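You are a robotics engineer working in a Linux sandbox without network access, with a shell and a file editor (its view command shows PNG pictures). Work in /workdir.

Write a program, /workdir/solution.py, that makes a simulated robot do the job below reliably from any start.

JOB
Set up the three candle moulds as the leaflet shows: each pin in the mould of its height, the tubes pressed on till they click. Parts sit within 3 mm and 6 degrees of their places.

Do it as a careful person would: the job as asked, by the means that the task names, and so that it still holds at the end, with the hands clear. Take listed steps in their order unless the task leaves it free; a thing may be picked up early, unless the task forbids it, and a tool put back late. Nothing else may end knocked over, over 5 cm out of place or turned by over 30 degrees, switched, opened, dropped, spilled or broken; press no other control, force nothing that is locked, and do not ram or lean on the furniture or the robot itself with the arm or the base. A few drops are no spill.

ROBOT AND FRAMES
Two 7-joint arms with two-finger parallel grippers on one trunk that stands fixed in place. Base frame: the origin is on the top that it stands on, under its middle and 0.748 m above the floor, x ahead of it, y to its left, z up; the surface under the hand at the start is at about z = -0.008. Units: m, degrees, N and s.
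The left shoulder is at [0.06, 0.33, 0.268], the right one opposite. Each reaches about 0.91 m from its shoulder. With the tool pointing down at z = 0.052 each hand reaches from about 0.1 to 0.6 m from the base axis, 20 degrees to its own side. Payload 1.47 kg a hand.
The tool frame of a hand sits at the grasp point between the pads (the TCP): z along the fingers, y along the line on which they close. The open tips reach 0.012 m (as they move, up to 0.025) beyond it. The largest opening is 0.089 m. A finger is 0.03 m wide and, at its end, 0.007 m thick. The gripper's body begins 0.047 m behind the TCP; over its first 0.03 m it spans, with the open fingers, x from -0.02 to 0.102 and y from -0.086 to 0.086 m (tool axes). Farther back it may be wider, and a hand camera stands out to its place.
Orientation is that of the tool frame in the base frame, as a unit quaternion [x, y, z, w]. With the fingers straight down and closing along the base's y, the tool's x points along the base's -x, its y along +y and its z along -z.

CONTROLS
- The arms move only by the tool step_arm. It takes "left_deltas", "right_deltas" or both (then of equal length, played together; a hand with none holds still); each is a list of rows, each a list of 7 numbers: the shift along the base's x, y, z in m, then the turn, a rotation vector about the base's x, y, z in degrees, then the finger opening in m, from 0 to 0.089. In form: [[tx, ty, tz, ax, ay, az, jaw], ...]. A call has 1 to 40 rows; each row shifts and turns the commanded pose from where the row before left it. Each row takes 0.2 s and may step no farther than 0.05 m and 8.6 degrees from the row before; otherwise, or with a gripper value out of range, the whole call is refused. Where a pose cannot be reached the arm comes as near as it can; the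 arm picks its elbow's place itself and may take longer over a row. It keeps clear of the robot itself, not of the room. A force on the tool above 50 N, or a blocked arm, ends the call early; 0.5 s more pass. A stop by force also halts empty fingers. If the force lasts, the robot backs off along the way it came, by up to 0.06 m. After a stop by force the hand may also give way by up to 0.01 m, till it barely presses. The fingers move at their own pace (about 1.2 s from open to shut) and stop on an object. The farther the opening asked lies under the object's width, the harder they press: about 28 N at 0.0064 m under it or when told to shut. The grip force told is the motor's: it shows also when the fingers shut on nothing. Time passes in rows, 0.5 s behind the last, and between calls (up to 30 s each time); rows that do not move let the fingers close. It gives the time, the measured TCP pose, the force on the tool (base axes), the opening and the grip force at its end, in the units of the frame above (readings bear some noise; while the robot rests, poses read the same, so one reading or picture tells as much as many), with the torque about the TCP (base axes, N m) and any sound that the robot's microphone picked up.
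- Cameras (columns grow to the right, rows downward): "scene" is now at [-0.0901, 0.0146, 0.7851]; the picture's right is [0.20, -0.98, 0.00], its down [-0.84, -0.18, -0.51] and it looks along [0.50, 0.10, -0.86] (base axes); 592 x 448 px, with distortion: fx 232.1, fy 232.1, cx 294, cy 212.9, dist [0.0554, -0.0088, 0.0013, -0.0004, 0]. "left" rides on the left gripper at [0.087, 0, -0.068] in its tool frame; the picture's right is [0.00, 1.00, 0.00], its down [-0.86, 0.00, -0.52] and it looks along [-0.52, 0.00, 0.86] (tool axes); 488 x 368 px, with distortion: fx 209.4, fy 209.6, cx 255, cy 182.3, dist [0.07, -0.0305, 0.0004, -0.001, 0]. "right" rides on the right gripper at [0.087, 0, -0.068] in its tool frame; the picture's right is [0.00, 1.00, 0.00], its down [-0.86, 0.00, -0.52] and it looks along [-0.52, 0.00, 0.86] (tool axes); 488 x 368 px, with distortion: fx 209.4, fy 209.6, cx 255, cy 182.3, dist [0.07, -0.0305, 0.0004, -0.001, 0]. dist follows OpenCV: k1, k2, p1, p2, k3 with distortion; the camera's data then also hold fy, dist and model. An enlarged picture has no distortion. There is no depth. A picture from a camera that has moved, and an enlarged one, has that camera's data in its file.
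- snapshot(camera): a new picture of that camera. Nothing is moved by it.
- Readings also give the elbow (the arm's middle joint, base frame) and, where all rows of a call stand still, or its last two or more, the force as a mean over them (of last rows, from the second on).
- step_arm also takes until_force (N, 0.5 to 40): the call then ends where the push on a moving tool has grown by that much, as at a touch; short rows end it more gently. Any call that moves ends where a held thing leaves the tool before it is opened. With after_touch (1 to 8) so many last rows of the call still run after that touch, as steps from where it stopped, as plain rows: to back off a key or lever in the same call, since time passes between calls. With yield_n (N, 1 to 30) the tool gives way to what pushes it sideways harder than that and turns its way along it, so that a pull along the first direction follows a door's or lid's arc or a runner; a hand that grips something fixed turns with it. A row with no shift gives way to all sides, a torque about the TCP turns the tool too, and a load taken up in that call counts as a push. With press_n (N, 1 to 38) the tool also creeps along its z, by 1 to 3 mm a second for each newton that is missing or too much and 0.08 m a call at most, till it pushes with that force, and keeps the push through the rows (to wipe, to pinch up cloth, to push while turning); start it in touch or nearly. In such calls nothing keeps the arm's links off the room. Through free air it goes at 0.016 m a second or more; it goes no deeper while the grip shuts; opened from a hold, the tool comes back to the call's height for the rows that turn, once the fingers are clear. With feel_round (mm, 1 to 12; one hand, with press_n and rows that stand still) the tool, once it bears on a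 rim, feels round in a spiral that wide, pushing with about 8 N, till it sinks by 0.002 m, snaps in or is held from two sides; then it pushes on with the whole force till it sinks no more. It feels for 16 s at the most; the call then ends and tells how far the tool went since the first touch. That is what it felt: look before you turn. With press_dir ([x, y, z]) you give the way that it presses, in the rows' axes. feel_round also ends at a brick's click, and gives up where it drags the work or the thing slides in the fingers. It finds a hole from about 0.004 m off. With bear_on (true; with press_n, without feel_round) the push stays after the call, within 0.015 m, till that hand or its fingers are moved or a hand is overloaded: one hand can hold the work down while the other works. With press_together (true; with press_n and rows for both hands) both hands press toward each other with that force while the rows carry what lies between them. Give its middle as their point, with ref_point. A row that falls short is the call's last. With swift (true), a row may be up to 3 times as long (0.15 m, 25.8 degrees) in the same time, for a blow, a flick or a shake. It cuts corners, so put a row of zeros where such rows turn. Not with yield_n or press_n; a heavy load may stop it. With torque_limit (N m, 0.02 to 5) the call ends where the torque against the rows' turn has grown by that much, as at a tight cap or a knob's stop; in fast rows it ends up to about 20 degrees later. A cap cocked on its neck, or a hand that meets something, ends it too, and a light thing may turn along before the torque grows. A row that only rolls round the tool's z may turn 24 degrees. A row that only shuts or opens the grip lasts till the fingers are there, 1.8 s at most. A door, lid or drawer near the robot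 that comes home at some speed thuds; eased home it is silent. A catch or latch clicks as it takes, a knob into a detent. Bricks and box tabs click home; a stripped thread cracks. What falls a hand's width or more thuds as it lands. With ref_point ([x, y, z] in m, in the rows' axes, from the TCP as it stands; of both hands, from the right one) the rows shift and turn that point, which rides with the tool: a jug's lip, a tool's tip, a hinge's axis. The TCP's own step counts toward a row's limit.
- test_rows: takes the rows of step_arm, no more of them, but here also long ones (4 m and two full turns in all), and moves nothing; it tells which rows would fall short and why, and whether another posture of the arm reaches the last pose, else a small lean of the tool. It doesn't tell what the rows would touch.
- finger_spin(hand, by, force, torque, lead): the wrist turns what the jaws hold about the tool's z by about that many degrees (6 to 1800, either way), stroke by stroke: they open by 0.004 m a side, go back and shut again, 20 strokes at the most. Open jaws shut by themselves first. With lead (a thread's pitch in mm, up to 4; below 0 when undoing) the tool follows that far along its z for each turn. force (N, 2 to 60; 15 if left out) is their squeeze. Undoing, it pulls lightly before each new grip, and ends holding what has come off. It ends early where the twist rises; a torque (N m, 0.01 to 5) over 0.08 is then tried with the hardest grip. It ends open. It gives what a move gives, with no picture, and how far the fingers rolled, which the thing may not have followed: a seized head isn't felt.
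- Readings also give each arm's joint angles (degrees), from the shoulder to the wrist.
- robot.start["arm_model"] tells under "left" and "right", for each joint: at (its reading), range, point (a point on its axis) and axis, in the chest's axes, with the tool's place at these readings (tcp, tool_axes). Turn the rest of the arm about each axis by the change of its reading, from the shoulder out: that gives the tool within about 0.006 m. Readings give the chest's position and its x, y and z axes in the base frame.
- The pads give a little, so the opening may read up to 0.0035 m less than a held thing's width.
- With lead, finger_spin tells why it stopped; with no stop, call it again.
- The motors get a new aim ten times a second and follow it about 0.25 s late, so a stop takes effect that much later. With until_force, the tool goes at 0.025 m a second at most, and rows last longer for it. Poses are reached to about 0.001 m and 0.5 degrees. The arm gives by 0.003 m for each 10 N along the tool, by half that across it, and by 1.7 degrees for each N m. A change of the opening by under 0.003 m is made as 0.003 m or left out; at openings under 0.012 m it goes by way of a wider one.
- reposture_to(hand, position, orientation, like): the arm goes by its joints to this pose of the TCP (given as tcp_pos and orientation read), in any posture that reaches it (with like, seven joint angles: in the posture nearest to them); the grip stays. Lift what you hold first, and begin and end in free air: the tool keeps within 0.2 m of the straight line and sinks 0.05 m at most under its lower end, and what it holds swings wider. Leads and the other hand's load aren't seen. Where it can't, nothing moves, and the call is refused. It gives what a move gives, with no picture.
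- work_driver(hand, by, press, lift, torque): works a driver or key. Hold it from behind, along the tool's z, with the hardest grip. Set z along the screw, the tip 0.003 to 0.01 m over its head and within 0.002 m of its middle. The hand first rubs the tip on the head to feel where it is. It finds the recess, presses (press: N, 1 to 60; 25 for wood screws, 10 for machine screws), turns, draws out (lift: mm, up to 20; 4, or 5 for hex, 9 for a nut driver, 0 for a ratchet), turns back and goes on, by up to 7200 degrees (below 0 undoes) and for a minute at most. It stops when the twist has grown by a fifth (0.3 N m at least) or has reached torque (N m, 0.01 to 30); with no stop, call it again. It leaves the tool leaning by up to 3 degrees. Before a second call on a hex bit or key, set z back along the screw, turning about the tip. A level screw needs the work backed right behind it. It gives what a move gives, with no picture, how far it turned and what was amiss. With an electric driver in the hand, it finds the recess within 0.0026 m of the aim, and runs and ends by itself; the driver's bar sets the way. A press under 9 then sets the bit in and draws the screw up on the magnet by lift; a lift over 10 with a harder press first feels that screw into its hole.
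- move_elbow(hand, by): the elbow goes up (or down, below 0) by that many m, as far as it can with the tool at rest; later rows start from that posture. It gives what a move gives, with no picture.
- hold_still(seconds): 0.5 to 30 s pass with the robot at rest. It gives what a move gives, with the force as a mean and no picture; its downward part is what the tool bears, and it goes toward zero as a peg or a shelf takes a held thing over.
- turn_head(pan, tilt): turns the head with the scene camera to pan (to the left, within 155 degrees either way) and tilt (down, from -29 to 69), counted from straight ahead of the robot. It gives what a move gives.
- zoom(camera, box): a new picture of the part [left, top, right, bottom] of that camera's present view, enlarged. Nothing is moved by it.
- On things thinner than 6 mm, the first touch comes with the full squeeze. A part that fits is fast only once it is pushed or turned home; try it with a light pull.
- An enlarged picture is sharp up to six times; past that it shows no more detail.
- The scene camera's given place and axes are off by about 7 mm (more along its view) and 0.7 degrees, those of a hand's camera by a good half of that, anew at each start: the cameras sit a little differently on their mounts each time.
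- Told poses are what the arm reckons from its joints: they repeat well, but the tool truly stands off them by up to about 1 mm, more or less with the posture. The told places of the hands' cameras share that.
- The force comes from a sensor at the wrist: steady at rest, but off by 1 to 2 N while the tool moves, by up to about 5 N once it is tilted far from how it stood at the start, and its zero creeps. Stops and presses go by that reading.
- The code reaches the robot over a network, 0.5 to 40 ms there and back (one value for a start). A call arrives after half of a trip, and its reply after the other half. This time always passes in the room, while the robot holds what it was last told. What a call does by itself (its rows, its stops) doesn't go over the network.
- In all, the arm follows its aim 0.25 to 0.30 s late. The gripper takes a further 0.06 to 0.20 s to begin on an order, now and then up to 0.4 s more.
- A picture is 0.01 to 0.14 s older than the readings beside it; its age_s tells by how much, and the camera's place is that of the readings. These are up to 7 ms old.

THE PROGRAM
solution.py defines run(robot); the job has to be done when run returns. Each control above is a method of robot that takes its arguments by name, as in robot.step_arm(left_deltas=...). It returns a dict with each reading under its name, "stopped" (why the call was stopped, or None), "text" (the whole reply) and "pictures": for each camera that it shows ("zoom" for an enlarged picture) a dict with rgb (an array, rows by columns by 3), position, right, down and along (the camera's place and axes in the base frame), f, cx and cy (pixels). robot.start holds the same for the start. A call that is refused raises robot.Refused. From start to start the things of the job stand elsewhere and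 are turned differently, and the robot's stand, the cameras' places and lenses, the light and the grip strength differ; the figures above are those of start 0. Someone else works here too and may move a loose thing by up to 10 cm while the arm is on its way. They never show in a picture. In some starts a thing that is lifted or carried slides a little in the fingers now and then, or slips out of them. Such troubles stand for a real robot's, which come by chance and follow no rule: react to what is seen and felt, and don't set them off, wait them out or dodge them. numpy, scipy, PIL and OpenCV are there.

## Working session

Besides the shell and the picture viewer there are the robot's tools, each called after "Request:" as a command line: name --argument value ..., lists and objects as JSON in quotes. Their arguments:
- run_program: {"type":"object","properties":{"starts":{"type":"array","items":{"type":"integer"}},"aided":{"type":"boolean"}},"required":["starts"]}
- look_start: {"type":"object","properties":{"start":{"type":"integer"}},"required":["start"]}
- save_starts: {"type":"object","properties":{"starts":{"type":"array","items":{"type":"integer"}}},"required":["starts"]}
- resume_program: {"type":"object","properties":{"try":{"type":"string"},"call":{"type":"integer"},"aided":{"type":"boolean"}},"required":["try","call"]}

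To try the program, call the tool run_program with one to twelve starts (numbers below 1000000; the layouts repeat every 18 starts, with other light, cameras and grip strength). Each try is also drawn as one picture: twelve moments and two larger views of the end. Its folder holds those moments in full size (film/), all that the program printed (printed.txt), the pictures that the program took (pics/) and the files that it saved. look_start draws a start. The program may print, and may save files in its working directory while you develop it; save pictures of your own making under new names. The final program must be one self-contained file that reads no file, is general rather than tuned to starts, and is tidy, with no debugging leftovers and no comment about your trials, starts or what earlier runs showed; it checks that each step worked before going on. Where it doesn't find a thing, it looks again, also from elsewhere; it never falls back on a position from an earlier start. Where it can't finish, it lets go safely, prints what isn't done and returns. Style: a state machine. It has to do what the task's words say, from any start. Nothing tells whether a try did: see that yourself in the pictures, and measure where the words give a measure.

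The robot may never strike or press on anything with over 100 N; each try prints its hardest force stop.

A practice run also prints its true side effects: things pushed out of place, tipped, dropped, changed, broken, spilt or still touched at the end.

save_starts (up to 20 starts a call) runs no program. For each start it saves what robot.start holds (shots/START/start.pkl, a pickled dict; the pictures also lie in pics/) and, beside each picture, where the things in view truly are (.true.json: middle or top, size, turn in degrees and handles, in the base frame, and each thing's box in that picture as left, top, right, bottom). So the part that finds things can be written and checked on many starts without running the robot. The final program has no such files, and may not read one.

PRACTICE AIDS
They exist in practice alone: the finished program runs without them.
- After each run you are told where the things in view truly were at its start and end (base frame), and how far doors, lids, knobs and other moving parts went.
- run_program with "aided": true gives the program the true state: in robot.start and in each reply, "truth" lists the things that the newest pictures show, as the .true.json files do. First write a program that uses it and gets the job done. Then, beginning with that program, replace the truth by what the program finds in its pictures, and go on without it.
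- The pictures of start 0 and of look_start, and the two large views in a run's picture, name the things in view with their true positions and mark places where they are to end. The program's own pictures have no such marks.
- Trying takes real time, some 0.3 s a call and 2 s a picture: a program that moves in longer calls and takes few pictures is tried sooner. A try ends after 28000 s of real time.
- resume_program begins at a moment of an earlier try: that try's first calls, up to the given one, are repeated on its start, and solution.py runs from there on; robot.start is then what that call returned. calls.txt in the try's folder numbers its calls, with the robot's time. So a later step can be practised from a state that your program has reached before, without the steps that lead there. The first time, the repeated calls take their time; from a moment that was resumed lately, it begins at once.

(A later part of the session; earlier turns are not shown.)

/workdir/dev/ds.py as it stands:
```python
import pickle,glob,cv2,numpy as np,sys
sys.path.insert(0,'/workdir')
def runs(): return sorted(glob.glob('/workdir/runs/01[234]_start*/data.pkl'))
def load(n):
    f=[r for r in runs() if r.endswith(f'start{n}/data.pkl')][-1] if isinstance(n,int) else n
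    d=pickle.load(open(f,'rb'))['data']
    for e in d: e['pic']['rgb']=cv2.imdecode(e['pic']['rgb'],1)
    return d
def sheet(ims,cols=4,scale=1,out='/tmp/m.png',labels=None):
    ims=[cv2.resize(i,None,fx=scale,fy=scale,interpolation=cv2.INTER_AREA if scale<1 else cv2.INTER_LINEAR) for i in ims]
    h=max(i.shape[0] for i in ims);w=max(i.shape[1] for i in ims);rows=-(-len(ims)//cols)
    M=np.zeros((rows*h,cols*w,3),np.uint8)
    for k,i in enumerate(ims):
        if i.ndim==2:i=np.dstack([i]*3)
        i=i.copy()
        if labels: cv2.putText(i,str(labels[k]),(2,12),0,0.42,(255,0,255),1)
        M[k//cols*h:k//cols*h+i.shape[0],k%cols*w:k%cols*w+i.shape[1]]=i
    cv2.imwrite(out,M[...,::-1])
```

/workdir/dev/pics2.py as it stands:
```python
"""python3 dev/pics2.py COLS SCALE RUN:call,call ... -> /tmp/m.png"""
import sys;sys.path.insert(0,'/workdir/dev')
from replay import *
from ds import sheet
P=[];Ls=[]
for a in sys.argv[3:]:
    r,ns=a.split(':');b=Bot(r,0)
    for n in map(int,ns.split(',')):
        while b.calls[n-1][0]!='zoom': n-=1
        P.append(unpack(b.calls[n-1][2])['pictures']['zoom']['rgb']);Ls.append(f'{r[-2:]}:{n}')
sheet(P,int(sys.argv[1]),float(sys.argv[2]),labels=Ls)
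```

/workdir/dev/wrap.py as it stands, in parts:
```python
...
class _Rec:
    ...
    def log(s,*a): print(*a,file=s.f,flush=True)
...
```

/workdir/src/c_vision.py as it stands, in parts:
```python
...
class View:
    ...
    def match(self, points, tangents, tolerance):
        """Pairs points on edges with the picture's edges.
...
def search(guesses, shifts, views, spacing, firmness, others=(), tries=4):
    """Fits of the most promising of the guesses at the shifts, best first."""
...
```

Request:
run_program --starts '[121,122,126,127,128,129]' --aided true

```text
start 121: the program ran to its end; ended at 2034 s after 923 calls; force stops 0; side effects: none; picture: runs/040_start121/film.png
truly, at the start (base frame, m): mould plate middle [0.285, 0.103, 0.002], turned -153.0 degrees; small mould plug middle [0.411, 0.404, 0.009], turned -83.0 degrees; short wick pin middle [0.313, 0.321, 0.032], turned -83.0 degrees; small centring cap middle [0.32, -0.279, 0.005], turned -90.0 degrees; medium mould plug middle [0.42, 0.325, 0.009], turned -83.0 degrees; medium centring cap middle [0.32, -0.195, 0.005], turned -90.0 degrees; large mould plug middle [0.402, 0.484, 0.009], turned -83.0 degrees; large centring cap middle [0.321, -0.11, 0.005], turned -90.0 degrees; small mould tube middle [0.388, -0.352, 0.011], turned 93.0 degrees; medium mould tube middle [0.411, -0.111, 0.032], turned -90.0 degrees; large mould tube middle [0.416, -0.235, 0.022], turned -14.0 degrees; leaflet middle [0.625, 0.153, 0.126], turned -90.0 degrees; yellow t-shirt middle [0.613, -0.287, 0.028], its own corners (two of the hem, then the upper outer ends) [[0.517, -0.318, -0.003], [0.609, -0.322, -0.005], [0.681, -0.359, -0.002], [0.58, -0.192, -0.005]], the middle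 of its top edge [0.708, -0.247, 0.004], 23% lying open; tube tray middle [0.365, -0.195, 0.0], turned -90.0 degrees
truly, at the end (base frame, m): mould plate middle [0.285, 0.103, 0.002], turned -153.0 degrees; small mould plug middle [0.37, 0.145, 0.015], turned -90.0 degrees; short wick pin middle [0.37, 0.145, 0.045], turned -90.0 degrees; small centring cap middle [0.37, 0.146, 0.062], turned 28.0 degrees; medium mould plug middle [0.286, 0.103, 0.015], turned -2.0 degrees; medium centring cap middle [0.286, 0.103, 0.077], turned 27.0 degrees; large mould plug middle [0.201, 0.061, 0.015], turned 27.0 degrees; long wick pin middle [0.201, 0.061, 0.061], turned -104.0 degrees; large centring cap middle [0.201, 0.061, 0.093], turned -152.0 degrees; small mould tube middle [0.37, 0.145, 0.037], turned -92.0 degrees; medium mould tube middle [0.286, 0.103, 0.045], turned -121.0 degrees; large mould tube middle [0.201, 0.061, 0.053], turned 86.0 degrees; plug tray middle [0.365, 0.399, 0.004], turned -83.0 degrees; creased cotton square middle [0.483, 0.878, 0.134], its own corners [[0.305, 1.028, 0.136], [0.299, 0.762, 0.134], [0.644, 0.743, 0.137], [0.65, 1.009, 0.135]], 100% lying open; iron middle [0.13, 0.881, 0.215], turned -90.0 degrees; ironing board middle [0.479, 0.879, -0.308], turned 0.0 degrees
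[182] Setback in MOUNT: the medium pin slipped out of the left hand.
[378] Setback in FIND: the medium pin is not to be seen.
[390] Setback in MOUNT: the large pin slipped out of the left hand.
[413] Setback in PICK: the fingers did not get round the large pin.
[494] Setback in PICK: the fingers did not get round the medium pin.
[601] Setback in MOUNT: the large tube slipped out of the left hand.
[707] Setback in MOUNT: the small tube slipped out of the left hand.
[767] Setback in MOUNT: the medium cap slipped out of the right hand.
[912] All three moulds are set up.

start 122: the program ran to its end; ended at 3482 s after 1258 calls; force stops 0; side effects: none; picture: runs/040_start122/film.png
truly, at the start (base frame, m): mould plate middle [0.238, 0.073, 0.0], turned -6.0 degrees; small mould plug middle [0.32, 0.391, 0.006], turned -96.0 degrees; small centring cap middle [0.24, -0.253, 0.003], turned -90.0 degrees; medium mould plug middle [0.312, 0.315, 0.006], turned -96.0 degrees; medium centring cap middle [0.24, -0.175, 0.003], turned -90.0 degrees; large mould plug middle [0.328, 0.467, 0.006], turned -96.0 degrees; large centring cap middle [0.24, -0.097, 0.003], turned -90.0 degrees; small mould tube middle [0.348, -0.324, 0.008], turned -108.0 degrees; medium mould tube middle [0.334, -0.097, 0.028], turned -90.0 degrees; large mould tube middle [0.296, -0.243, 0.018], turned 158.0 degrees; leaflet middle [0.543, 0.105, 0.124], turned -91.0 degrees; yellow t-shirt middle [0.541, -0.263, 0.026], its own corners (two of the hem, then the upper outer ends) [[0.445, -0.297, -0.005], [0.537, -0.299, -0.007], [0.61, -0.334, -0.004], [0.505, -0.169, -0.007]], the middle of its top edge [0.635, -0.222, 0.002], 23% lying open; tube tray middle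 [0.287, -0.175, -0.003], turned -90.0 degrees
truly, at the end (base frame, m): mould plate middle [0.238, 0.073, 0.0], turned -6.0 degrees; small mould plug middle [0.148, 0.082, 0.012], turned -154.0 degrees; short wick pin middle [0.096, 0.098, 0.002], turned -54.0 degrees; small centring cap middle [0.24, -0.253, 0.003], turned -90.0 degrees; medium mould plug middle [0.239, 0.073, 0.012], turned -93.0 degrees; medium wick pin middle [0.219, 0.108, 0.003], turned -91.0 degrees; medium centring cap middle [0.24, -0.175, 0.003], turned -90.0 degrees; large mould plug middle [0.327, 0.064, 0.012], turned 14.0 degrees; long wick pin middle [0.327, 0.064, 0.055], turned -107.0 degrees; large centring cap middle [0.327, 0.064, 0.086], turned 174.0 degrees; small mould tube middle [0.348, -0.324, 0.008], turned -108.0 degrees; medium mould tube middle [0.334, -0.097, 0.028], turned -90.0 degrees; large mould tube middle [0.327, 0.064, 0.048], turned -72.0 degrees; plug tray middle [0.276, 0.395, 0.001], turned -96.0 degrees; creased cotton square middle [0.387, 0.899, 0.132], its own corners [[0.207, 1.045, 0.133], [0.206, 0.779, 0.132], [0.551, 0.767, 0.135], [0.551, 1.033, 0.133]], 100% lying open; ironing board middle [0.384, 0.9, -0.31], turned 1.0 degrees
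[69] Setback in MOUNT: the small plug slipped out of the left hand.
[145] Setback in PICK: the fingers did not get round the large plug.
[149] Setback in PICK: the large plug is not where it was.
[177] Setback in MOUNT: the large plug slipped out of the left hand.
[256] Setback in PICK: the medium pin slipped out of the left hand.
[291] Setback in MOUNT: the small pin slipped out of the left hand.
[299] Setback in FIND: the small pin is not to be seen.
[307] Setback in PICK: the medium pin is not in this plug.
[490] Setback in FIND: the medium pin is not to be seen.
[527] Setback in PICK: the small pin is not in this stand.
[541] Setback in MOUNT: the medium pin slipped out of the left hand.
[571] Setback in PICK: the small pin is not where it was.
[587] Setback in PICK: the small pin is not where it was.
[617] Setback in PICK: the medium pin is not where it was.
[639] Setback in PICK: the small pin is not where it was.
[849] Setback in FIND: the medium pin is not to be seen.
[891] Setback in PICK: the left hand does not get to [0.1 0.2 0.1].
[892] Setback in PICK: the right hand does not get to [0.1 0.2 0.1].
[900] Setback in PICK: the left hand does not get to [0.1 0.2 0.1].
[1073] Setback in FIND: the medium pin is not to be seen.
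[1144] Setback in MOUNT: the large cap slipped out of the right hand.
[1179] Setback in PICK: the fingers did not get round the large cap.
[1247] Not done: small pin, medium pin, small tube, medium tube, small cap, medium cap.

start 126: the program ran to its end; ended at 1968 s after 909 calls; force stops 0; side effects: none; picture: runs/040_start126/film.png
truly, at the start (base frame, m): mould plate middle [0.34, 0.156, -0.001], turned 171.0 degrees; small mould plug middle [0.39, 0.412, 0.006], turned -95.0 degrees; short wick pin middle [0.283, 0.354, 0.028], turned -95.0 degrees; small centring cap middle [0.331, -0.256, 0.003], turned -86.0 degrees; medium mould plug middle [0.383, 0.337, 0.006], turned -95.0 degrees; medium wick pin middle [0.294, 0.489, 0.035], turned -95.0 degrees; medium centring cap middle [0.326, -0.18, 0.003], turned -86.0 degrees; large mould plug middle [0.396, 0.488, 0.006], turned -95.0 degrees; long wick pin middle [0.286, 0.42, 0.042], turned -95.0 degrees; large centring cap middle [0.322, -0.103, 0.003], turned -86.0 degrees; small mould tube middle [0.451, -0.326, 0.008], turned -123.0 degrees; medium mould tube middle [0.422, -0.097, 0.027], turned -86.0 degrees; large mould tube middle [0.404, -0.222, 0.018], turned -45.0 degrees; leaflet middle [0.613, 0.183, 0.124], turned -92.0 degrees; tube tray middle [0.377, -0.177, -0.003], turned -86.0 degrees; yellow t-shirt middle [0.629, -0.258, 0.025], its own corners (two of the hem, then the upper outer ends) [[0.534, -0.295, -0.005], [0.626, -0.294, -0.007], [0.701, -0.327, -0.005], [0.59, -0.165, -0.007]], the middle of its top edge [0.721, -0.213, 0.002], 23% lying open
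truly, at the end (base frame, m): mould plate middle [0.34, 0.156, -0.001], turned 171.0 degrees; small mould plug middle [0.429, 0.142, 0.011], turned -89.0 degrees; short wick pin middle [0.429, 0.142, 0.04], turned -57.0 degrees; small centring cap middle [0.429, 0.142, 0.056], turned -8.0 degrees; medium mould plug middle [0.341, 0.156, 0.011], turned -106.0 degrees; medium wick pin middle [0.34, 0.156, 0.048], turned 104.0 degrees; medium centring cap middle [0.341, 0.156, 0.071], turned 171.0 degrees; large mould plug middle [0.252, 0.17, 0.011], turned -164.0 degrees; long wick pin middle [0.252, 0.17, 0.055], turned 75.0 degrees; large centring cap middle [0.252, 0.17, 0.085], turned -9.0 degrees; small mould tube middle [0.429, 0.142, 0.033], turned 93.0 degrees; medium mould tube middle [0.341, 0.156, 0.04], turned -74.0 degrees; large mould tube middle [0.252, 0.17, 0.047], turned -116.0 degrees; plug tray middle [0.346, 0.416, 0.001], turned -95.0 degrees; creased cotton square middle [0.432, 0.897, 0.132], its own corners [[0.246, 1.036, 0.133], [0.255, 0.771, 0.132], [0.6, 0.771, 0.135], [0.591, 1.037, 0.132]], 100% lying open; ironing board middle [0.428, 0.898, -0.31], turned 3.0 degrees
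[126] Setback in MOUNT: the large plug slipped out of the left hand.
[171] Setback in MOUNT: the small pin slipped out of the left hand.
[184] Setback in PICK: the small pin is not in this plug.
[195] Setback in VERIFY: the small pin is not in its place.
[245] Setback in MOUNT: the medium pin slipped out of the left hand.
[464] Setback in MOUNT: the large pin slipped out of the left hand.
[488] Setback in PICK: the large pin is not where it was.
[573] Setback in MOUNT: the medium tube slipped out of the right hand.
[671] Setback in MOUNT: the small tube slipped out of the left hand.
[784] Setback in MOUNT: the medium cap slipped out of the right hand.
[894] All three moulds are set up.

start 127: the program ran to its end; ended at 1221 s after 653 calls; force stops 0; side effects: none; picture: runs/040_start127/film.png
truly, at the start (base frame, m): mould plate middle [0.258, 0.038, 0.007], turned -159.0 degrees; small mould plug middle [0.397, 0.36, 0.013], turned -95.0 degrees; small centring cap middle [0.269, -0.299, 0.01], turned -94.0 degrees; medium mould plug middle [0.39, 0.282, 0.013], turned -95.0 degrees; medium centring cap middle [0.274, -0.216, 0.01], turned -94.0 degrees; large mould plug middle [0.405, 0.438, 0.013], turned -95.0 degrees; large centring cap middle [0.279, -0.134, 0.01], turned -94.0 degrees; small mould tube middle [0.383, -0.281, 0.02], turned -44.0 degrees; medium mould tube middle [0.375, -0.14, 0.035], turned -94.0 degrees; large mould tube middle [0.37, -0.222, 0.043], turned -94.0 degrees; leaflet middle [0.597, 0.11, 0.131], turned -93.0 degrees; yellow t-shirt middle [0.555, -0.33, 0.033], its own corners (two of the hem, then the upper outer ends) [[0.456, -0.353, 0.002], [0.547, -0.364, 0.0], [0.617, -0.407, 0.003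], [0.529, -0.232, 0.0]], the middle of its top edge [0.652, -0.297, 0.009], 23% lying open; tube tray middle [0.322, -0.219, 0.005], turned -94.0 degrees
truly, at the end (base frame, m): mould plate middle [0.258, 0.038, 0.007], turned -159.0 degrees; small mould plug middle [0.345, 0.071, 0.019], turned -84.0 degrees; small centring cap middle [0.345, 0.071, 0.065], turned 22.0 degrees; medium mould plug middle [0.259, 0.039, 0.019], turned -97.0 degrees; medium centring cap middle [0.259, 0.039, 0.08], turned 21.0 degrees; large mould plug middle [0.173, 0.005, 0.019], turned 149.0 degrees; long wick pin middle [0.173, 0.005, 0.064], turned -91.0 degrees; large centring cap middle [0.173, 0.004, 0.095], turned 21.0 degrees; small mould tube middle [0.345, 0.071, 0.041], turned -78.0 degrees; medium mould tube middle [0.259, 0.039, 0.048], turned -110.0 degrees; large mould tube middle [0.173, 0.005, 0.056], turned -138.0 degrees; creased cotton square middle [0.516, 0.842, 0.139], its own corners [[0.35, 1.005, 0.14], [0.323, 0.74, 0.139], [0.665, 0.694, 0.142], [0.692, 0.959, 0.14]], 100% lying open; plug tray middle [0.352, 0.365, 0.009], turned -95.0 degrees; ironing board middle [0.512, 0.844, -0.303], turned -5.0 degrees; yellow t-shirt middle [0.555, -0.33, 0.033], its own corners (two of the hem, then the upper outer ends) [[0.456, -0.353, 0.002], [0.547, -0.364, 0.0], [0.617, -0.407, 0.003], [0.529, -0.232, 0.0]], the middle of its top edge [0.652, -0.297, 0.009], 23% lying open
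[71] Setback in MOUNT: the medium plug slipped out of the left hand.
[172] Setback in MOUNT: the medium pin slipped out of the left hand.
[346] Setback in MOUNT: the small tube slipped out of the left hand.
[408] Setback in MOUNT: the small cap slipped out of the right hand.
[465] Setback in MOUNT: the medium cap slipped out of the right hand.
[545] Setback in MOUNT: the large cap slipped out of the right hand.
[640] All three moulds are set up.

start 128: the program ran to its end; ended at 1722 s after 803 calls; force stops 0; side effects: none; picture: runs/040_start128/film.png
truly, at the start (base frame, m): mould plate middle [0.354, 0.087, -0.001], turned -30.0 degrees; small mould plug middle [0.356, 0.367, 0.006], turned -98.0 degrees; short wick pin middle [0.245, 0.313, 0.027], turned -98.0 degrees; small centring cap middle [0.472, -0.238, 0.002], turned 4.0 degrees; medium mould plug middle [0.345, 0.292, 0.006], turned -98.0 degrees; medium wick pin middle [0.264, 0.448, 0.035], turned -98.0 degrees; medium centring cap middle [0.386, -0.243, 0.002], turned 4.0 degrees; large mould plug middle [0.366, 0.442, 0.006], turned -98.0 degrees; long wick pin middle [0.253, 0.38, 0.042], turned -98.0 degrees; large centring cap middle [0.3, -0.249, 0.002], turned 4.0 degrees; small mould tube middle [0.395, -0.338, 0.008], turned 14.0 degrees; medium mould tube middle [0.294, -0.155, 0.027], turned 4.0 degrees; large mould tube middle [0.391, -0.178, 0.018], turned 89.0 degrees; yellow t-shirt middle [0.632, -0.28, 0.025], its own corners (two of the hem, then the upper outer ends) [[0.537, -0.316, -0.005], [0.629, -0.315, -0.007], [0.704, -0.348, -0.005], [0.594, -0.186, -0.008]], the middle of its top edge [0.725, -0.235, 0.002], 23% lying open; tube tray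 middle [0.383, -0.196, -0.003], turned 4.0 degrees; leaflet middle [0.62, 0.224, 0.124], turned -88.0 degrees
truly, at the end (base frame, m): mould plate middle [0.354, 0.087, -0.001], turned -30.0 degrees; small mould plug middle [0.277, 0.131, 0.011], turned -106.0 degrees; short wick pin middle [0.277, 0.132, 0.04], turned 147.0 degrees; small centring cap middle [0.277, 0.132, 0.056], turned -30.0 degrees; medium mould plug middle [0.354, 0.087, 0.011], turned -93.0 degrees; medium centring cap middle [0.355, 0.088, 0.07], turned -30.0 degrees; large mould plug middle [0.432, 0.043, 0.011], turned 179.0 degrees; long wick pin middle [0.433, 0.042, 0.055], turned -61.0 degrees; large centring cap middle [0.433, 0.043, 0.085], turned -30.0 degrees; small mould tube middle [0.277, 0.131, 0.032], turned -75.0 degrees; medium mould tube middle [0.354, 0.087, 0.04], turned -23.0 degrees; large mould tube middle [0.432, 0.043, 0.047], turned -96.0 degrees; creased cotton square middle [0.441, 0.877, 0.132], its own corners [[0.256, 1.017, 0.133], [0.264, 0.751, 0.132], [0.609, 0.75, 0.135], [0.601, 1.016, 0.132]], 100% lying open; plug tray middle [0.312, 0.373, 0.001], turned -98.0 degrees; ironing board middle [0.438, 0.878, -0.31], turned 3.0 degrees
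[162] Setback in MOUNT: the small pin slipped out of the left hand.
[347] Setback in MOUNT: the medium pin slipped out of the left hand.
[379] Setback in MOUNT: the large pin slipped out of the left hand.
[541] Setback in MOUNT: the medium tube slipped out of the right hand.
[608] Setback in MOUNT: the large tube slipped out of the left hand.
[792] All three moulds are set up.

start 129: the program ran to its end; ended at 1438 s after 717 calls; force stops 0; side effects: none; picture: runs/040_start129/film.png
truly, at the start (base frame, m): mould plate middle [0.254, 0.099, 0.006], turned -49.0 degrees; small mould plug middle [0.364, 0.371, 0.012], turned -96.0 degrees; small centring cap middle [0.229, -0.302, 0.008], turned -95.0 degrees; medium mould plug middle [0.356, 0.294, 0.012], turned -96.0 degrees; medium wick pin middle [0.268, 0.449, 0.042], turned -96.0 degrees; medium centring cap middle [0.236, -0.22, 0.008], turned -95.0 degrees; large mould plug middle [0.372, 0.447, 0.012], turned -96.0 degrees; long wick pin middle [0.262, 0.381, 0.049], turned -96.0 degrees; large centring cap middle [0.243, -0.138, 0.008], turned -95.0 degrees; small mould tube middle [0.295, -0.286, 0.018], turned -29.0 degrees; medium mould tube middle [0.341, -0.146, 0.034], turned -95.0 degrees; large mould tube middle [0.334, -0.228, 0.041], turned -95.0 degrees; leaflet middle [0.564, 0.143, 0.13], turned -92.0 degrees; yellow t-shirt middle [0.525, -0.336, 0.032], its own corners (two of the hem, then the upper outer ends) [[0.426, -0.359, 0.001], [0.517, -0.371, -0.001], [0.587, -0.413, 0.002], [0.499, -0.238, -0.001]], the middle of its top edge [0.622, -0.304, 0.008], 23% lying open; tube tray middle [0.285, -0.224, 0.003], turned -95.0 degrees
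truly, at the end (base frame, m): mould plate middle [0.254, 0.099, 0.006], turned -49.0 degrees; small mould plug middle [0.453, 0.2, 0.017], turned 175.0 degrees; short wick pin middle [0.419, 0.008, 0.0], turned -178.0 degrees; small centring cap middle [0.23, -0.302, 0.008], turned -101.0 degrees; medium mould plug middle [0.254, 0.099, 0.018], turned -91.0 degrees; medium wick pin middle [0.229, 0.075, 0.019], turned -34.0 degrees; medium centring cap middle [0.236, -0.22, 0.008], turned -95.0 degrees; large mould plug middle [0.314, 0.031, 0.018], turned -16.0 degrees; long wick pin middle [0.314, 0.031, 0.062], turned -106.0 degrees; large centring cap middle [0.315, 0.03, 0.092], turned 131.0 degrees; small mould tube middle [0.455, 0.221, 0.016], turned 176.0 degrees; medium mould tube middle [0.341, -0.146, 0.034], turned -95.0 degrees; large mould tube middle [0.314, 0.031, 0.054], turned -73.0 degrees; creased cotton square middle [0.489, 0.836, 0.138], its own corners [[0.324, 0.999, 0.139], [0.296, 0.735, 0.138], [0.638, 0.688, 0.141], [0.666, 0.953, 0.139]], 100% lying open; plug tray middle [0.32, 0.376, 0.007], turned -96.0 degrees; iron middle [0.137, 0.867, 0.213], turned -95.0 degrees
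[166] Setback in MOUNT: the small pin slipped out of the left hand.
[192] Setback in MOUNT: the medium pin slipped out of the left hand.
[200] Setback in FIND: the medium pin is not to be seen.
[229] Setback in FIND: the medium pin is not to be seen.
[236] Setback in FIND: the medium pin is not to be seen.
[243] Setback in FIND: the medium pin is not to be seen.
[250] Setback in FIND: the medium pin is not to be seen.
[262] Setback in MOUNT: the large tube slipped out of the right hand.
[435] Setback in MOUNT: the small cap does not go home.
[509] Setback in MOUNT: the small tube is not to be seen.
[527] Setback in VERIFY: the small tube is not in its place.
[532] Setback in PICK: the small tube is not where it was.
[552] Setback in PICK: the small tube is not where it was.
[571] Setback in PICK: the small tube is not where it was.
[584] Setback in PICK: the small tube is not where it was.
[597] Setback in PICK: the small tube is not where it was.
[617] Setback in PICK: the small tube is not where it was.
[636] Setback in PICK: the small tube is not where it was.
[659] Setback in PICK: the small tube is not where it was.
[685] Setback in PICK: the small tube is not where it was.
[696] Setback in VERIFY: the small pin is not in its place.
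[710] Not done: small pin, medium pin, small tube, medium tube, small cap, medium cap.
```

```bash
cd /workdir; dev/L 040_start129 166 252 150 | grep "pin\|==\|PRINT\|FAULT" | grep -v "cand\|LET_GO\|load" | cut -c1-140 | head -40; dev/L 040_start129 345 530 160 | grep "small\|==\|PRINT\|FAULT\|TOUCH\|snap\|thud" | grep -v "cand\|LET_GO" | cut -c1-160 | head -80
```

```text
PRINT Setback in MOUNT: the small pin slipped out of the left hand.
== FIND ('pin' 0) t 354.1 cpu 53
 pin small pin [195.1 166.4 47.4] tilt 2.5 sc 0.76 err [0.1 -0.6 0.4] ttilt 2
 study small pin [195.1 166.4 47.4] tilt 2.5 sc 0.76 err [0.1 -0.6 0.4] ttilt 2
== VERIFY ('pin' 0) t 372.8 cpu 56
 pin small pin [195.1 166.3 47.4] tilt 2.5 sc 0.83 err [0.1 -0.7 0.4] ttilt 2
 study small pin [195.1 166.3 47.4] tilt 2.5 sc 0.83 err [0.1 -0.7 0.4] ttilt 2
== PICK ('pin' 1) t 379.4 cpu 59
 pin small pin [268.8 449.2 34.3] tilt 2.9 sc 0.22
 pin medium pin [268.8 448.8 41.7] tilt 2.9 sc 0.41 err [-0.2 -0.2 -0.3] ttilt 3
== MOUNT ('pin' 1) t 404.1 cpu 61
FAULT drop ('pin' 1) [261.1 107.8 143.9]
PRINT Setback in MOUNT: the medium pin slipped out of the left hand.
== FIND ('pin' 1) t 411.0 cpu 61
 pin small pin [255.7 95.3 47.2] tilt 7.9 sc 0.28 err [60.7 -71.7 0.2] ttilt 2
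 pin medium pin [257.1 95.3 54.5] tilt 7.5 sc 0.13 err [27.1 19.3 35.5] ttilt 121
 pin large pin [258.9 95.3 61.8] tilt 7.8 sc 0.14 err [-4.1 -284.7 12.8] ttilt 3
 study small pin [255.7 95.3 47.2] tilt 7.9 sc 0.28 err [60.7 -71.7 0.2] ttilt 2
PRINT Setback in FIND: the medium pin is not to be seen.
== PICK ('pin' 2) t 422.2 cpu 64
 pin large pin [263. 379.9 49. ] tilt 3.1 sc 0.65 err [0. -0.1 0. ] ttilt 3
== MOUNT ('pin' 2) t 437.9 cpu 66
== VERIFY ('pin' 2) t 450.4 cpu 66
 pin large pin [316. 29.3 62.4] tilt 3.1 sc 0.78 err [0. -0.7 0.4] ttilt 3
 study large pin [316. 29.3 62.4] tilt 3.1 sc 0.78 err [0. -0.7 0.4] ttilt 3
== FIND ('pin' 1) t 457.0 cpu 69
 pin small pin [255.7 95.2 47.2] tilt 7.6 sc 0.33 err [60.7 -71.8 0.2] ttilt 2
 pin large pin [258.4 94.7 61.8] tilt 7.9 sc 0.17 err [-57.6 64.7 -0.2] ttilt 3
 study small pin [255.7 95.2 47.2] tilt 7.6 sc 0.33 err [60.7 -71.8 0.2] ttilt 2
PRINT Setback in FIND: the medium pin is not to be seen.
== FIND ('pin' 1) t 469.5 cpu 72
 pin small pin [255.7 95.4 47.2] tilt 7.9 sc 0.35 err [60.7 -71.6 0.2] ttilt 2
 study small pin [255.7 95.4 47.2] tilt 7.9 sc 0.35 err [60.7 -71.6 0.2] ttilt 2
PRINT Setback in FIND: the medium pin is not to be seen.
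== FIND ('pin' 1) t 480.3 cpu 75
 pin small pin [255.6 95.2 47.2] tilt 7.5 sc 0.33 err [60.6 -71.8 0.2] ttilt 2
 study small pin [255.6 95.2 47.2] tilt 7.5 sc 0.33 err [60.6 -71.8 0.2] ttilt 2
PRINT Setback in FIND: the medium pin is not to be seen.
== FIND ('pin' 1) t 491.4 cpu 78
 pin small pin [255.7 95.7 47.3] tilt 6.7 sc 0.27 err [60.7 -71.3 0.3] ttilt 2
 #345 674.3 l step? [196.9 165.8 73.9] yaw -14 F [-0.4 -0.6 1.2] w 32.8/28 TOUCH 
== PRESS ('tube' 0) t 676.9 cpu 101
 #354 693.6 l step? [195.2 165.8 90.1] yaw -14 F [-0.7 -0.8 1.0] w 24.0/1 TOUCH 
 #359 699.0 l step [195.4 166.6 87.1] yaw -14 F [-3.6 5.9 31.2] w 31.2/11 {'heard': 'snap'}
== VERIFY ('tube' 0) t 701.5 cpu 102
 study small tube [194.2 166.6 39.5] tilt 0.1 sc 0.86 err [0.2 -0.4 0.5] ttilt 0
== PICK ('cap' 0) t 707.8 cpu 107
 sight small cap [229. -302.1 7.7] tilt 2.7 sc 0.62 err [-0. -0.1 -0.3] ttilt 0 spinerr -2.2 moved [0.5 0. -0. ]
 sight small cap [227.9 -302.6 7.9] tilt 2.3 sc 0.73 err [-1.1 -0.6 -0.1] ttilt 0 spinerr -2.5 moved [-1. -0.4 0.1]
 study small cap [229.2 -302.6 9.1] tilt 1.3 sc 0.70 err [0.2 -0.6 1.1] ttilt 0 spinerr -1.5
 sight small cap [229.2 -302.6 9.1] tilt 1.2 sc 0.70 err [0.2 -0.6 1.1] ttilt 0 spinerr -1.3 moved [-0. -0. -0.]
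== MOUNT ('cap' 0) t 752.4 cpu 115
 sight small tube [193.9 166.9 39.4] tilt 0.4 sc 0.81 err [-0.1 -0.1 0.4] ttilt 0 moved [-0.3 0.4 -0.2]
 pin small pin [195.2 166.6 47.4] tilt 2.8 sc 0.38 err [0.2 -0.4 0.4] ttilt 2
 load small cap [193.9 165.8 115.3] tilt 0.4 sc 0.66 err [-1.1 -1.2 -0.7] ttilt 0 spinerr -0.3 in tool [-1.9 0.4 28.7] [0.8 -0. ]
 sight small tube [194. 166.7 39.5] tilt 0.3 sc 0.76 err [-0. -0.3 0.5] ttilt 0 moved [-0.3 0.1 -0. ]
 load small cap [193.7 167.2 93.7] tilt 0.2 sc 0.62 err [-0.3 -0.8 -0.3] ttilt 1 spinerr -2.1 in tool [-1.7 0.5 28.6] [0.9 -0.1]
 sight small tube [193.7 166.9 39.6] tilt 0.3 sc 0.79 err [-0.3 -0.1 0.6] ttilt 0 moved [-0.3 0.2 0. ]
 load small cap [194. 167.6 74.1] tilt 0.4 sc 0.66 err [-0. -0.4 0.1] ttilt 1 spinerr -1.5 in tool [-1. 0.4 28.5] [0.5 0.1]
 sight small tube [194. 167. 39.6] tilt 0.2 sc 0.62 err [-0. -0. 0.6] ttilt 0 moved [0.2 0.1 0. ]
 #398 778.1 r step? [194.6 168.4 89.7] yaw 52 F [0.6 -0.2 -0.6] [0.02 0.07 0.02] w 40.4/26 TOUCH 
 #407 787.0 r step? [189.8 164.4 88.8] yaw 52 F [0.6 -0.1 -0.2] [0.04 0.07 0.02] w 40.4/26 TOUCH 
 load small cap [189.5 163. 74.8] tilt 0.9 sc 0.69 err [-0.5 0. 0.8] ttilt 2 spinerr -1.3 in tool [-0.9 0.1 28.2] [1.4 0.4]
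 sight small tube [191.8 165.1 39.6] tilt 0.2 sc 0.32 err [1.8 2.1 -7.4] ttilt 3 moved [-2.1 -1.8 0. ]
 #410 789.5 r step? [192.9 166.9 95.4] yaw 52 F [0.4 -0.1 -0.3] [0.04 0.04 0.02] w 40.4/27 TOUCH 
 #422 801.2 r step? [189.4 162.7 94.3] yaw 52 F [0.5 -0.2 -1.2] [0.05 0.04 0.01] w 40.4/27 TOUCH 
 load small cap [188.4 161.9 75.2] tilt 1.5 sc 0.68 err [0.4 -0.1 0.2] ttilt 3 spinerr -0.4 in tool [-1.2 0.1 27.9] [2.7 0.3]
 sight small tube NOT SEEN moved 
 #425 803.8 r step? [192.5 165.9 96.5] yaw 52 F [0.1 0.0 -0.3] [0.02 0.03 0.01] w 40.4/26 TOUCH 
 #432 810.6 r step? [188.9 160.9 94.4] yaw 52 F [0.7 -0.1 -1.1] [0.01 0.07 0.01] w 40.4/26 TOUCH 
 load small cap [189.4 160.9 75.1] tilt 2.4 sc 0.69 err [0.4 -0.1 0.1] ttilt 4 spinerr -0.3 in tool [-1.4 0.4 28. ] [5.4 -0. ]
 sight small tube NOT SEEN moved 
PRINT Setback in MOUNT: the small cap does not go home.
 #439 821.2 r repo [353.4 54. 332.9] yaw -31 [52 -22 4 136 159 0 -78] F [0.2 -0.1 0.1] w 40.4/27 {'heard': 'thud thud thud'}
 #443 829.9 r step? [229.6 -302.3 31.7] yaw 0 F [0.3 -0.4 -0.5] w 40.4/26 TOUCH 
== PICK ('cap' 2) t 833.7 cpu 122
== MOUNT ('cap' 2) t 867.0 cpu 129
 #470 883.5 r step? [313.9 30.5 112.2] yaw 16 F [0.2 0.1 0.3] [-0.03 0.05 0.01] w 52.8/28 TOUCH 
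== VERIFY ('cap' 2) t 886.0 cpu 131
== PICK ('cap' 0) t 891.3 cpu 136
 sight small cap [228.4 -302.8 10.5] tilt 5.5 sc 0.54 err [0.4 -0.8 2.5] ttilt 0 spinerr -0.7 moved [-0.3 -0.2 -0.1]
 sight small cap [228.7 -302. 10.4] tilt 5.4 sc 0.50 err [0.7 -0. 2.4] ttilt 0 spinerr 0.1 moved [0.3 0.8 -0.1]
 study small cap [228.3 -302.2 8.9] tilt 0.6 sc 0.68 err [0.3 -0.2 0.9] ttilt 0 spinerr -1.4
 sight small cap [228.3 -302.2 8.9] tilt 0.7 sc 0.68 err [0.3 -0.2 0.9] ttilt 0 spinerr -1.4 moved [0. -0. 0.]
== MOUNT ('cap' 0) t 928.2 cpu 143
 sight small tube NOT SEEN moved 
 pin small pin [190.6 165.7 47.4] tilt 2.9 sc -0.00
 load small cap [194.2 165.9 116.2] tilt 0.8 sc 0.64 err [-0.8 -1.1 0.2] ttilt 0 spinerr -0.7 in tool [-0.6 0.4 27.7] [0.5 -0.2]
 sight small tube NOT SEEN moved 
 plate small plate [255. 98.9 8. ] tilt 0.0 sc 0.61 err [1. -0.1 2. ] ttilt 0 yaw -49.0 scale 0.985 table -1.8 [(0.9857142857142857 [-0.002 0.013] -49.0)]
 sight small tube NOT SEEN moved 
 pin small pin [190.5 166. 47.3] tilt 6.6 sc -0.00
 load small cap [194.8 167.8 116.2] tilt 0.3 sc 0.66 err [-0.2 -1.2 -0.8] ttilt 0 spinerr -1.3 in tool [-0.8 0.5 27.7] [0.6 -0.3]
 sight small tube NOT SEEN moved 
PRINT Setback in MOUNT: the small tube is not to be seen.
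 #516 974.9 r step? [229.6 -302.1 28.8] yaw -0 F [0.4 -0.1 0.2] w 40.0/27 TOUCH 
== PRESS ('tube' 0) t 978.9 cpu 148
== VERIFY ('tube' 0) t 978.9 cpu 148
 study small tube [202. 167. 25.8] tilt 34.4 sc 0.31 err [-253. -54. 9.8] ttilt 93
PRINT Setback in VERIFY: the small tube is not in its place.
== PICK ('tube' 0) t 997.6 cpu 152
```

```bash
cd /workdir && dev/L 040_start129 366 412 200 | grep -v "medium\|large"; python dev/pics2.py 3 1.0 040_start129:395,397,409
```

```text
 study small tube [194.2 166.6 39.5] tilt 0.1 sc 0.86 err [0.2 -0.4 0.5] ttilt 0
== PICK ('cap' 0) t 707.8 cpu 107
 grasp cost 1.41 spare 16
 #367 718.2 l repo [347.2 561.6 331.1] yaw -59 [-129 12 100 100 -11 106 -87] F [-2.2 -1.6 -0.7] w 49.6/0 
 #368 722.9 r repo [278.9 -17.2 303.8] yaw -25 [54 -23 0 128 0 70 80] F [0.4 -0.4 -0.6] w 48.8/0 
 #369 723.9 r step [279.1 -17.4 257.2] yaw -25 F [0.6 -0.5 -0.5] w 48.8/0 
 #370 725.9 r repo [370.9 113.3 470.4] yaw -31 [53 -22 2 135 5 0 76] F [0.2 -0.1 0.1] w 48.8/0 
 #371 729.9 r repo [352.7 54. 333.2] yaw -31 [52 -22 4 136 160 0 -78] F [0.4 -0.3 0.0] w 48.8/0 
 #372 732.0 r repo [247.4 -177. 252. ] yaw -34 [55 -22 0 135 165 -62 -85] F [0.3 -0.2 -0.7] w 48.8/0 
 #373 733.8 r repo [259.5 -297. 137.5] yaw -80 [72 -26 -48 150 155 -51 -57] F [0.3 -0.4 -0.4] w 48.8/0 
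 #374 735.0 r step [259.5 -297. 137.8] yaw -80 F [0.2 -0.2 -0.5] w 60.0/0 
 sight small cap [229. -302.1 7.7] tilt 2.7 sc 0.62 err [-0. -0.1 -0.3] ttilt 0 spinerr -2.2 moved [0.5 0. -0. ]
 grasp cost 1.42 spare 16
 #376 739.2 r repo [259.3 -296.7 73.2] yaw 0 [87 -17 -66 154 153 -37 -136] F [0.6 -0.1 -0.5] w 60.0/0 
 sight small cap [227.9 -302.6 7.9] tilt 2.3 sc 0.73 err [-1.1 -0.6 -0.1] ttilt 0 spinerr -2.5 moved [-1. -0.4 0.1]
 study small cap [229.2 -302.6 9.1] tilt 1.3 sc 0.70 err [0.2 -0.6 1.1] ttilt 0 spinerr -1.5
 sight small cap [229.2 -302.6 9.1] tilt 1.2 sc 0.70 err [0.2 -0.6 1.1] ttilt 0 spinerr -1.3 moved [-0. -0. -0.]
 grasp cost 1.28 spare 16
 #378 743.8 r repo [228.8 -302.7 74.6] yaw 0 [71 -20 -50 160 154 -37 -135] F [0.5 -0.3 -0.7] w 60.0/0 
 #379 745.1 r step [228.9 -302.7 74.5] yaw 0 F [0.8 -0.4 -0.6] w 56.8/0 
 #380 749.1 r step? [229.8 -302.4 29.9] yaw 0 F [0.5 -0.1 -0.4] w 56.8/0 
 #381 751.0 r step [229.7 -302.6 29.9] yaw 0 F [0.2 -0.5 0.1] w 40.8/28 
 #382 752.4 r step [229.8 -302.7 59.7] yaw 0 F [0.4 0.0 -0.7] w 40.8/27 
== MOUNT ('cap' 0) t 752.4 cpu 115
 #383 754.4 r step [230. -302.6 85.4] yaw 0 F [0.4 -0.6 -0.8] [0.09 0.05 0.01] w 40.8/27 
 #384 756.1 r repo [247.1 -176.3 252.6] yaw -34 [56 -22 0 135 164 -62 -84] F [0.3 -0.4 -0.4] [0.04 0.02 0.05] w 40.8/27 
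 #385 758.2 r repo [352.9 54.8 333.3] yaw -31 [52 -22 4 135 160 0 -79] F [0.1 -0.3 0.1] [0.02 0.01 0.11] w 40.4/27 
 #386 762.2 r repo [369.8 113.4 470.8] yaw -31 [54 -22 2 135 3 0 78] F [0.3 -0.4 -0.2] [0.05 0.0 0.13] w 40.4/26 
 #387 764.4 r repo [279.1 -17.5 257.2] yaw -25 [52 -22 2 135 1 62 79] F [0.6 0.0 -0.5] [0.0 0.08 0.02] w 40.4/27 
 #388 766.1 r repo [196.1 166.2 155.5] yaw -20 [75 13 0 113 0 54 95] F [0.4 -0.5 -0.3] [0.08 0.05 0.01] w 40.4/26 
 #390 769.0 r repo [196.4 166.5 155.7] yaw 80 [71 13 4 113 -1 54 -5] F [0.1 -0.2 -0.5] [0.03 0.01 0.01] w 40.4/27 
 sight small tube [193.9 166.9 39.4] tilt 0.4 sc 0.81 err [-0.1 -0.1 0.4] ttilt 0 moved [-0.3 0.4 -0.2]
 pin small pin [195.2 166.6 47.4] tilt 2.8 sc 0.38 err [0.2 -0.4 0.4] ttilt 2
 #392 770.7 r repo [194.6 167.3 137.1] yaw 48 [74 14 1 115 -1 51 28] F [0.5 -0.4 -0.5] [0.06 0.07 0.01] w 40.4/26 
 load small cap [193.9 165.8 115.3] tilt 0.4 sc 0.66 err [-1.1 -1.2 -0.7] ttilt 0 spinerr -0.3 in tool [-1.9 0.4 28.7] [0.8 -0. ]
 sight small tube [194. 166.7 39.5] tilt 0.3 sc 0.76 err [-0. -0.3 0.5] ttilt 0 moved [-0.3 0.1 -0. ]
 #394 772.6 r step? [194.3 168.4 115.4] yaw 51 F [0.3 -0.2 -0.2] [0.04 0.03 0.01] w 40.4/26 
 load small cap [193.7 167.2 93.7] tilt 0.2 sc 0.62 err [-0.3 -0.8 -0.3] ttilt 1 spinerr -2.1 in tool [-1.7 0.5 28.6] [0.9 -0.1]
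 sight small tube [193.7 166.9 39.6] tilt 0.3 sc 0.79 err [-0.3 -0.1 0.6] ttilt 0 moved [-0.3 0.2 0. ]
 #396 776.1 r step? [194.1 168.3 95.6] yaw 52 F [0.4 -0.2 -0.5] [0.04 0.05 0.02] w 40.4/26 
 load small cap [194. 167.6 74.1] tilt 0.4 sc 0.66 err [-0. -0.4 0.1] ttilt 1 spinerr -1.5 in tool [-1. 0.4 28.5] [0.5 0.1]
 sight small tube [194. 167. 39.6] tilt 0.2 sc 0.62 err [-0. -0. 0.6] ttilt 0 moved [0.2 0.1 0. ]
 #398 778.1 r step? [194.6 168.4 89.7] yaw 52 F [0.6 -0.2 -0.6] [0.02 0.07 0.02] w 40.4/26 TOUCH 
 #399 779.1 r step [194.5 167.7 89.8] yaw 52 F [0.0 0.4 1.2] [0.06 0.12 0.0] w 40.4/26 
 #400 780.1 r step [194. 168. 89.6] yaw 52 F [0.8 -0.6 3.6] [-0.02 0.14 0.02] w 40.4/27 
 #401 781.1 r step [193.4 167.6 89.5] yaw 52 F [0.7 -0.3 2.3] [-0.03 0.07 0.02] w 40.4/26 
 #402 782.1 r step [193. 166.7 89.5] yaw 52 F [0.6 -0.3 3.4] [0.01 0.13 0.01] w 40.4/27 
 #403 783.0 r step [192.3 166.6 89.4] yaw 52 F [0.8 -0.1 2.5] [-0.04 0.1 0.01] w 40.4/27 
 #404 784.0 r step [191.9 166. 89.3] yaw 52 F [0.8 -0.1 3.6] [-0.02 0.17 0.01] w 40.4/27 
 #405 785.0 r step [190. 164.7 89.2] yaw 52 F [0.2 -0.1 2.4] [0.01 0.1 0.01] w 40.4/26 
 #406 785.8 r step [190.1 164.4 89.2] yaw 52 F [0.4 0.0 0.7] [0.02 0.08 0.01] w 40.4/27 
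 #407 787.0 r step? [189.8 164.4 88.8] yaw 52 F [0.6 -0.1 -0.2] [0.04 0.07 0.02] w 40.4/26 TOUCH 
 #408 787.8 r step [189.7 163.6 96. ] yaw 52 F [0.4 -0.3 -1.3] [0.05 0.05 0.01] w 40.4/27 
 load small cap [189.5 163. 74.8] tilt 0.9 sc 0.69 err [-0.5 0. 0.8] ttilt 2 spinerr -1.3 in tool [-0.9 0.1 28.2] [1.4 0.4]
 sight small tube [191.8 165.1 39.6] tilt 0.2 sc 0.32 err [1.8 2.1 -7.4] ttilt 3 moved [-2.1 -1.8 0. ]
 #410 789.5 r step? [192.9 166.9 95.4] yaw 52 F [0.4 -0.1 -0.3] [0.04 0.04 0.02] w 40.4/27 TOUCH 
 #411 790.5 r step [192.3 166.3 95. ] yaw 52 F [0.2 -0.4 1.8] [0.03 0.07 0.02] w 40.4/26 
 #412 791.5 r step [192.3 166.2 95. ] yaw 52 F [0.3 -0.5 2.0] [0.05 0.08 0.01] w 40.4/27 
```

View /tmp/m.png

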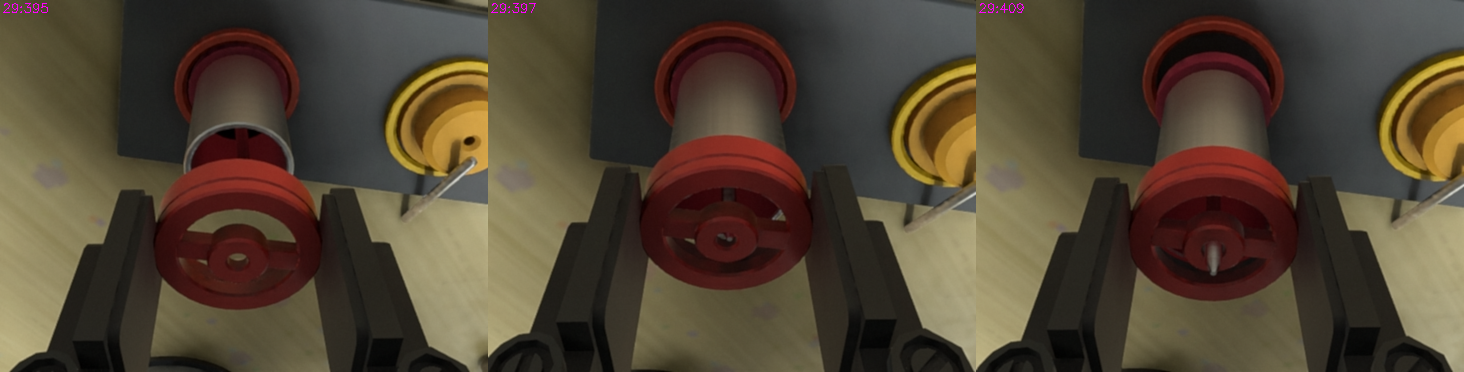

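```bash
cd /workdir && cat > /tmp/t.py <<'E'
import re,glob,collections
for kind in ('cap','tube','plug'):
  tot=0
  for f in sorted(glob.glob('runs/03[3-9]_*/log.txt')+glob.glob('runs/04*_*/log.txt')):
    cur=None;blocks=[]
    for l in open(f):
        if l.startswith('=='):
            m=re.match(r"== MOUNT \('%s', (\d)"%kind,l);cur=None
            if m: cur=(int(m[1]),[]);blocks.append(cur)
        elif cur: cur[1].append(l)
    for size,ls in blocks:
        idx=[i for i,l in enumerate(ls) if 'TOUCH' in l]
        if not idx: continue
        tot+=1
        def z(l):
            m=re.search(r'\[\s*(-?[\d.]+)\s+(-?[\d.]+)\s+(-?[\d.]+)\s*\]',l);return float(m[3])
        def fz(l): return float(re.search(r'F \[.*?, .*?, (.*?)\]',l)[1])
        if len(idx)>1 and kind=='cap':
            seq=[l for l in ls[idx[0]:] if re.match(r'\s+#\d+ [\d.]+ \w step',l)]
            end=z(ls[idx[-1]])
            print(f[5:17],size,seq[0].split()[0],' '.join('%.1f/%.0f%s'%(z(l)-end,fz(l),'T'*('TOUCH' in l)) for l in seq[:14]))
  print(kind,tot)
E
python /tmp/t.py
```

```text
034_start90/ 0 #363 6.1/-0T 6.2/2 4.2/0 2.8/0 1.9/0 2.0/0 0.0/1T -0.1/0 45.0/-0
034_start93/ 0 #379 6.0/0T 5.3/0 4.1/0 3.1/0 0.9/0 1.1/0 0.0/1T 0.0/0 45.0/0
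036_start100 1 #421 6.6/-0T 5.4/-0 4.4/-0 3.4/-0 1.3/-0 1.3/-0 0.0/0T -0.1/-0 44.5/-0
036_start101 0 #468 0.8/0T 0.7/2 0.7/2 0.4/4 0.5/4 0.8/2 0.8/3 0.8/3 0.8/3 0.7/4 0.7/3 0.8/3 0.8/3 0.8/3
036_start102 2 #440 2.5/0T 2.5/4 2.4/2 2.3/3 1.4/2 1.4/1 1.3/3 1.3/3 1.3/3 0.9/4 0.4/1 0.3/3 0.3/3 0.3/4
036_start84/ 1 #384 5.9/-0T 5.0/0 4.8/2 2.3/-0 1.5/-0 1.5/-0 0.0/1T 0.0/-0 45.7/-0
036_start84/ 0 #417 5.9/0T 4.9/-0 3.8/-0 2.5/-0 0.5/0 0.5/1 0.0/1T -0.1/-0 44.7/-0
036_start98/ 1 #462 4.8/-1T 4.4/2 2.9/-0 2.8/2 2.6/4 0.9/-2 1.2/-0 0.0/-1T 0.4/-1 45.8/-1
036_start98/ 2 #495 7.6/0T 7.3/2 6.0/-1 5.2/-0 3.0/-0 3.2/-0 0.0/0T 0.0/-0 44.8/-1
037_start103 2 #506 6.4/0T 5.8/1 5.7/3 4.3/-0 3.3/-0 1.9/1 2.1/0 0.0/1T -0.1/-0 45.1/0
037_start104 1 #874 7.0/-1T 6.2/0 6.1/2 5.1/-1 3.4/-1 1.5/-1 1.5/-1 0.0/-0T 1.1/-1 45.1/-1
037_start104 0 #976 6.4/-1T 5.9/0 5.9/2 3.3/-1 2.4/-1 1.2/-1 1.3/-1 0.0/0T -0.1/-1 45.5/-1
037_start105 0 #571 7.2/1T 6.3/0 5.1/1 2.9/0 3.0/0 0.0/1T -0.1/0 44.8/0
037_start106 2 #546 6.9/1T 6.5/2 5.1/0 3.0/0 1.8/1 1.8/1 0.0/1T 0.0/0 45.5/0
037_start119 1 #545 3.4/0T 2.0/0 0.8/0 0.1/1 0.0/2 0.1/1 0.0/1T 0.0/0 45.0/-0
038_start107 0 #393 7.9/1T 7.0/0 5.7/1 3.7/1 3.7/1 0.0/1T -0.1/1 45.3/0
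038_start107 1 #437 7.4/1T 5.4/1 4.0/0 3.1/0 3.2/0 0.0/1T -0.1/1 45.5/0
038_start108 2 #428 6.0/-0T 4.6/-0 3.5/0 2.6/0 1.6/0 2.5/-0 0.0/0T 0.2/0 45.5/0
038_start109 1 #385 6.8/0T 6.3/2 5.0/0 3.6/-0 2.7/0 2.6/0 0.0/0T 0.0/0 45.0/0
038_start109 2 #417 6.4/0T 5.4/0 5.4/3 5.4/4 5.2/3 5.2/3 2.8/-0 2.3/1 2.7/1 0.0/1T -0.1/0 44.8/0
038_start110 2 #443 7.0/-0T 6.0/-0 5.5/2 3.7/-0 2.6/-0 2.8/-0 0.0/0T 0.1/-0 45.0/-0
038_start110 0 #476 5.6/-0T 5.2/2 3.8/-0 2.8/-0 1.5/-0 1.6/-0 0.0/0T -0.1/-0 45.2/0
038_start111 0 #400 5.5/-0T 5.2/-0 3.3/-1 2.1/-0 0.9/-1 1.1/-1 0.0/-0T -0.2/-1 44.6/-0
038_start112 1 #474 6.5/0T 5.3/0 4.3/0 3.0/0 0.4/0 0.6/0 0.0/1T 0.0/0 45.6/0
038_start115 0 #378 7.4/1T 5.9/-0 5.0/-1 4.1/-0 4.0/5 4.0/2 3.8/3 3.5/3 3.5/3 1.0/-1 1.2/-1 0.0/-0T 0.0/-0 45.0/-0
038_start116 2 #441 7.1/1T 6.1/0 5.0/-0 2.5/0 2.9/0 0.0/1T -0.1/0 44.6/0
038_start117 0 #377 7.4/1T 7.2/3 7.0/3 6.5/3 5.5/0 4.1/0 2.8/0 2.7/0 0.0/1T -0.1/0 44.7/0
038_start117 1 #411 6.5/0T 6.1/1 3.8/0 2.8/0 1.8/0 1.9/0 0.0/1T 0.3/0 45.1/0
039_start120 2 #725 6.5/0T 6.4/2 4.7/-0 4.0/0 2.4/-0 2.5/-0 0.0/0T -0.2/-0 44.5/-0
039_start121 1 #584 6.4/-0T 5.3/-0 3.6/-0 2.7/-0 1.4/1 1.4/-0 0.0/-0T -0.1/-0 45.5/-0
039_start122 2 #724 0.1/0T 0.1/2 0.1/2 0.4/3 0.4/3 0.4/4 0.4/3 0.4/3 0.4/3 0.4/3 0.0/2 0.0/4 0.1/2 0.5/5
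039_start122 2 #880 1.0/0T 0.7/2 0.7/3 0.8/3 0.8/4 0.8/4 0.8/4 0.8/3 0.8/4 0.8/3 1.2/0 0.0/1T -0.1/0 44.7/0
039_start125 0 #611 6.6/1T 6.6/4 6.3/3 6.2/4 6.1/4 4.8/1 3.6/1 2.6/1 1.2/1 1.2/1 0.0/2T -0.2/1 44.8/1
039_start125 2 #672 6.9/-0T 6.9/2 5.7/-0 4.6/-1 2.5/-0 2.5/-0 0.0/0T 0.0/-0 44.8/-0
040_start121 2 #808 2.8/0T 2.7/2 2.7/2 2.9/5 2.9/3 2.9/3 3.1/4 3.1/0 3.0/3 3.0/2 3.0/4 3.0/2 3.0/2 3.1/4
040_start126 2 #825 5.9/0T 5.0/-0 4.0/-0 2.6/-0 0.6/0 0.6/0 0.0/0T -0.1/0 45.0/0
040_start127 0 #439 6.8/-1T 6.1/-0 6.1/2 5.1/3 5.0/3 4.1/-0 2.5/-0 2.5/-1 0.0/-0T -0.1/-0 45.1/-1
040_start127 2 #614 4.3/-0T 3.9/2 3.6/2 1.9/-0 2.0/-0 0.0/0T 0.0/-0 45.2/-0
040_start128 2 #742 6.2/1T 6.0/-0 4.8/-0 3.6/-0 1.7/-0 1.7/-0 0.0/1T -0.6/-0 45.0/-0
040_start129 0 #398 -4.7/-1T -4.6/1 -4.8/4 -4.9/2 -4.9/3 -5.0/2 -5.1/4 -5.2/2 -5.2/1 -5.6/-0T 1.6/-1 1.0/-0T 0.6/2 0.6/2
cap 125
tube 119
plug 132
```

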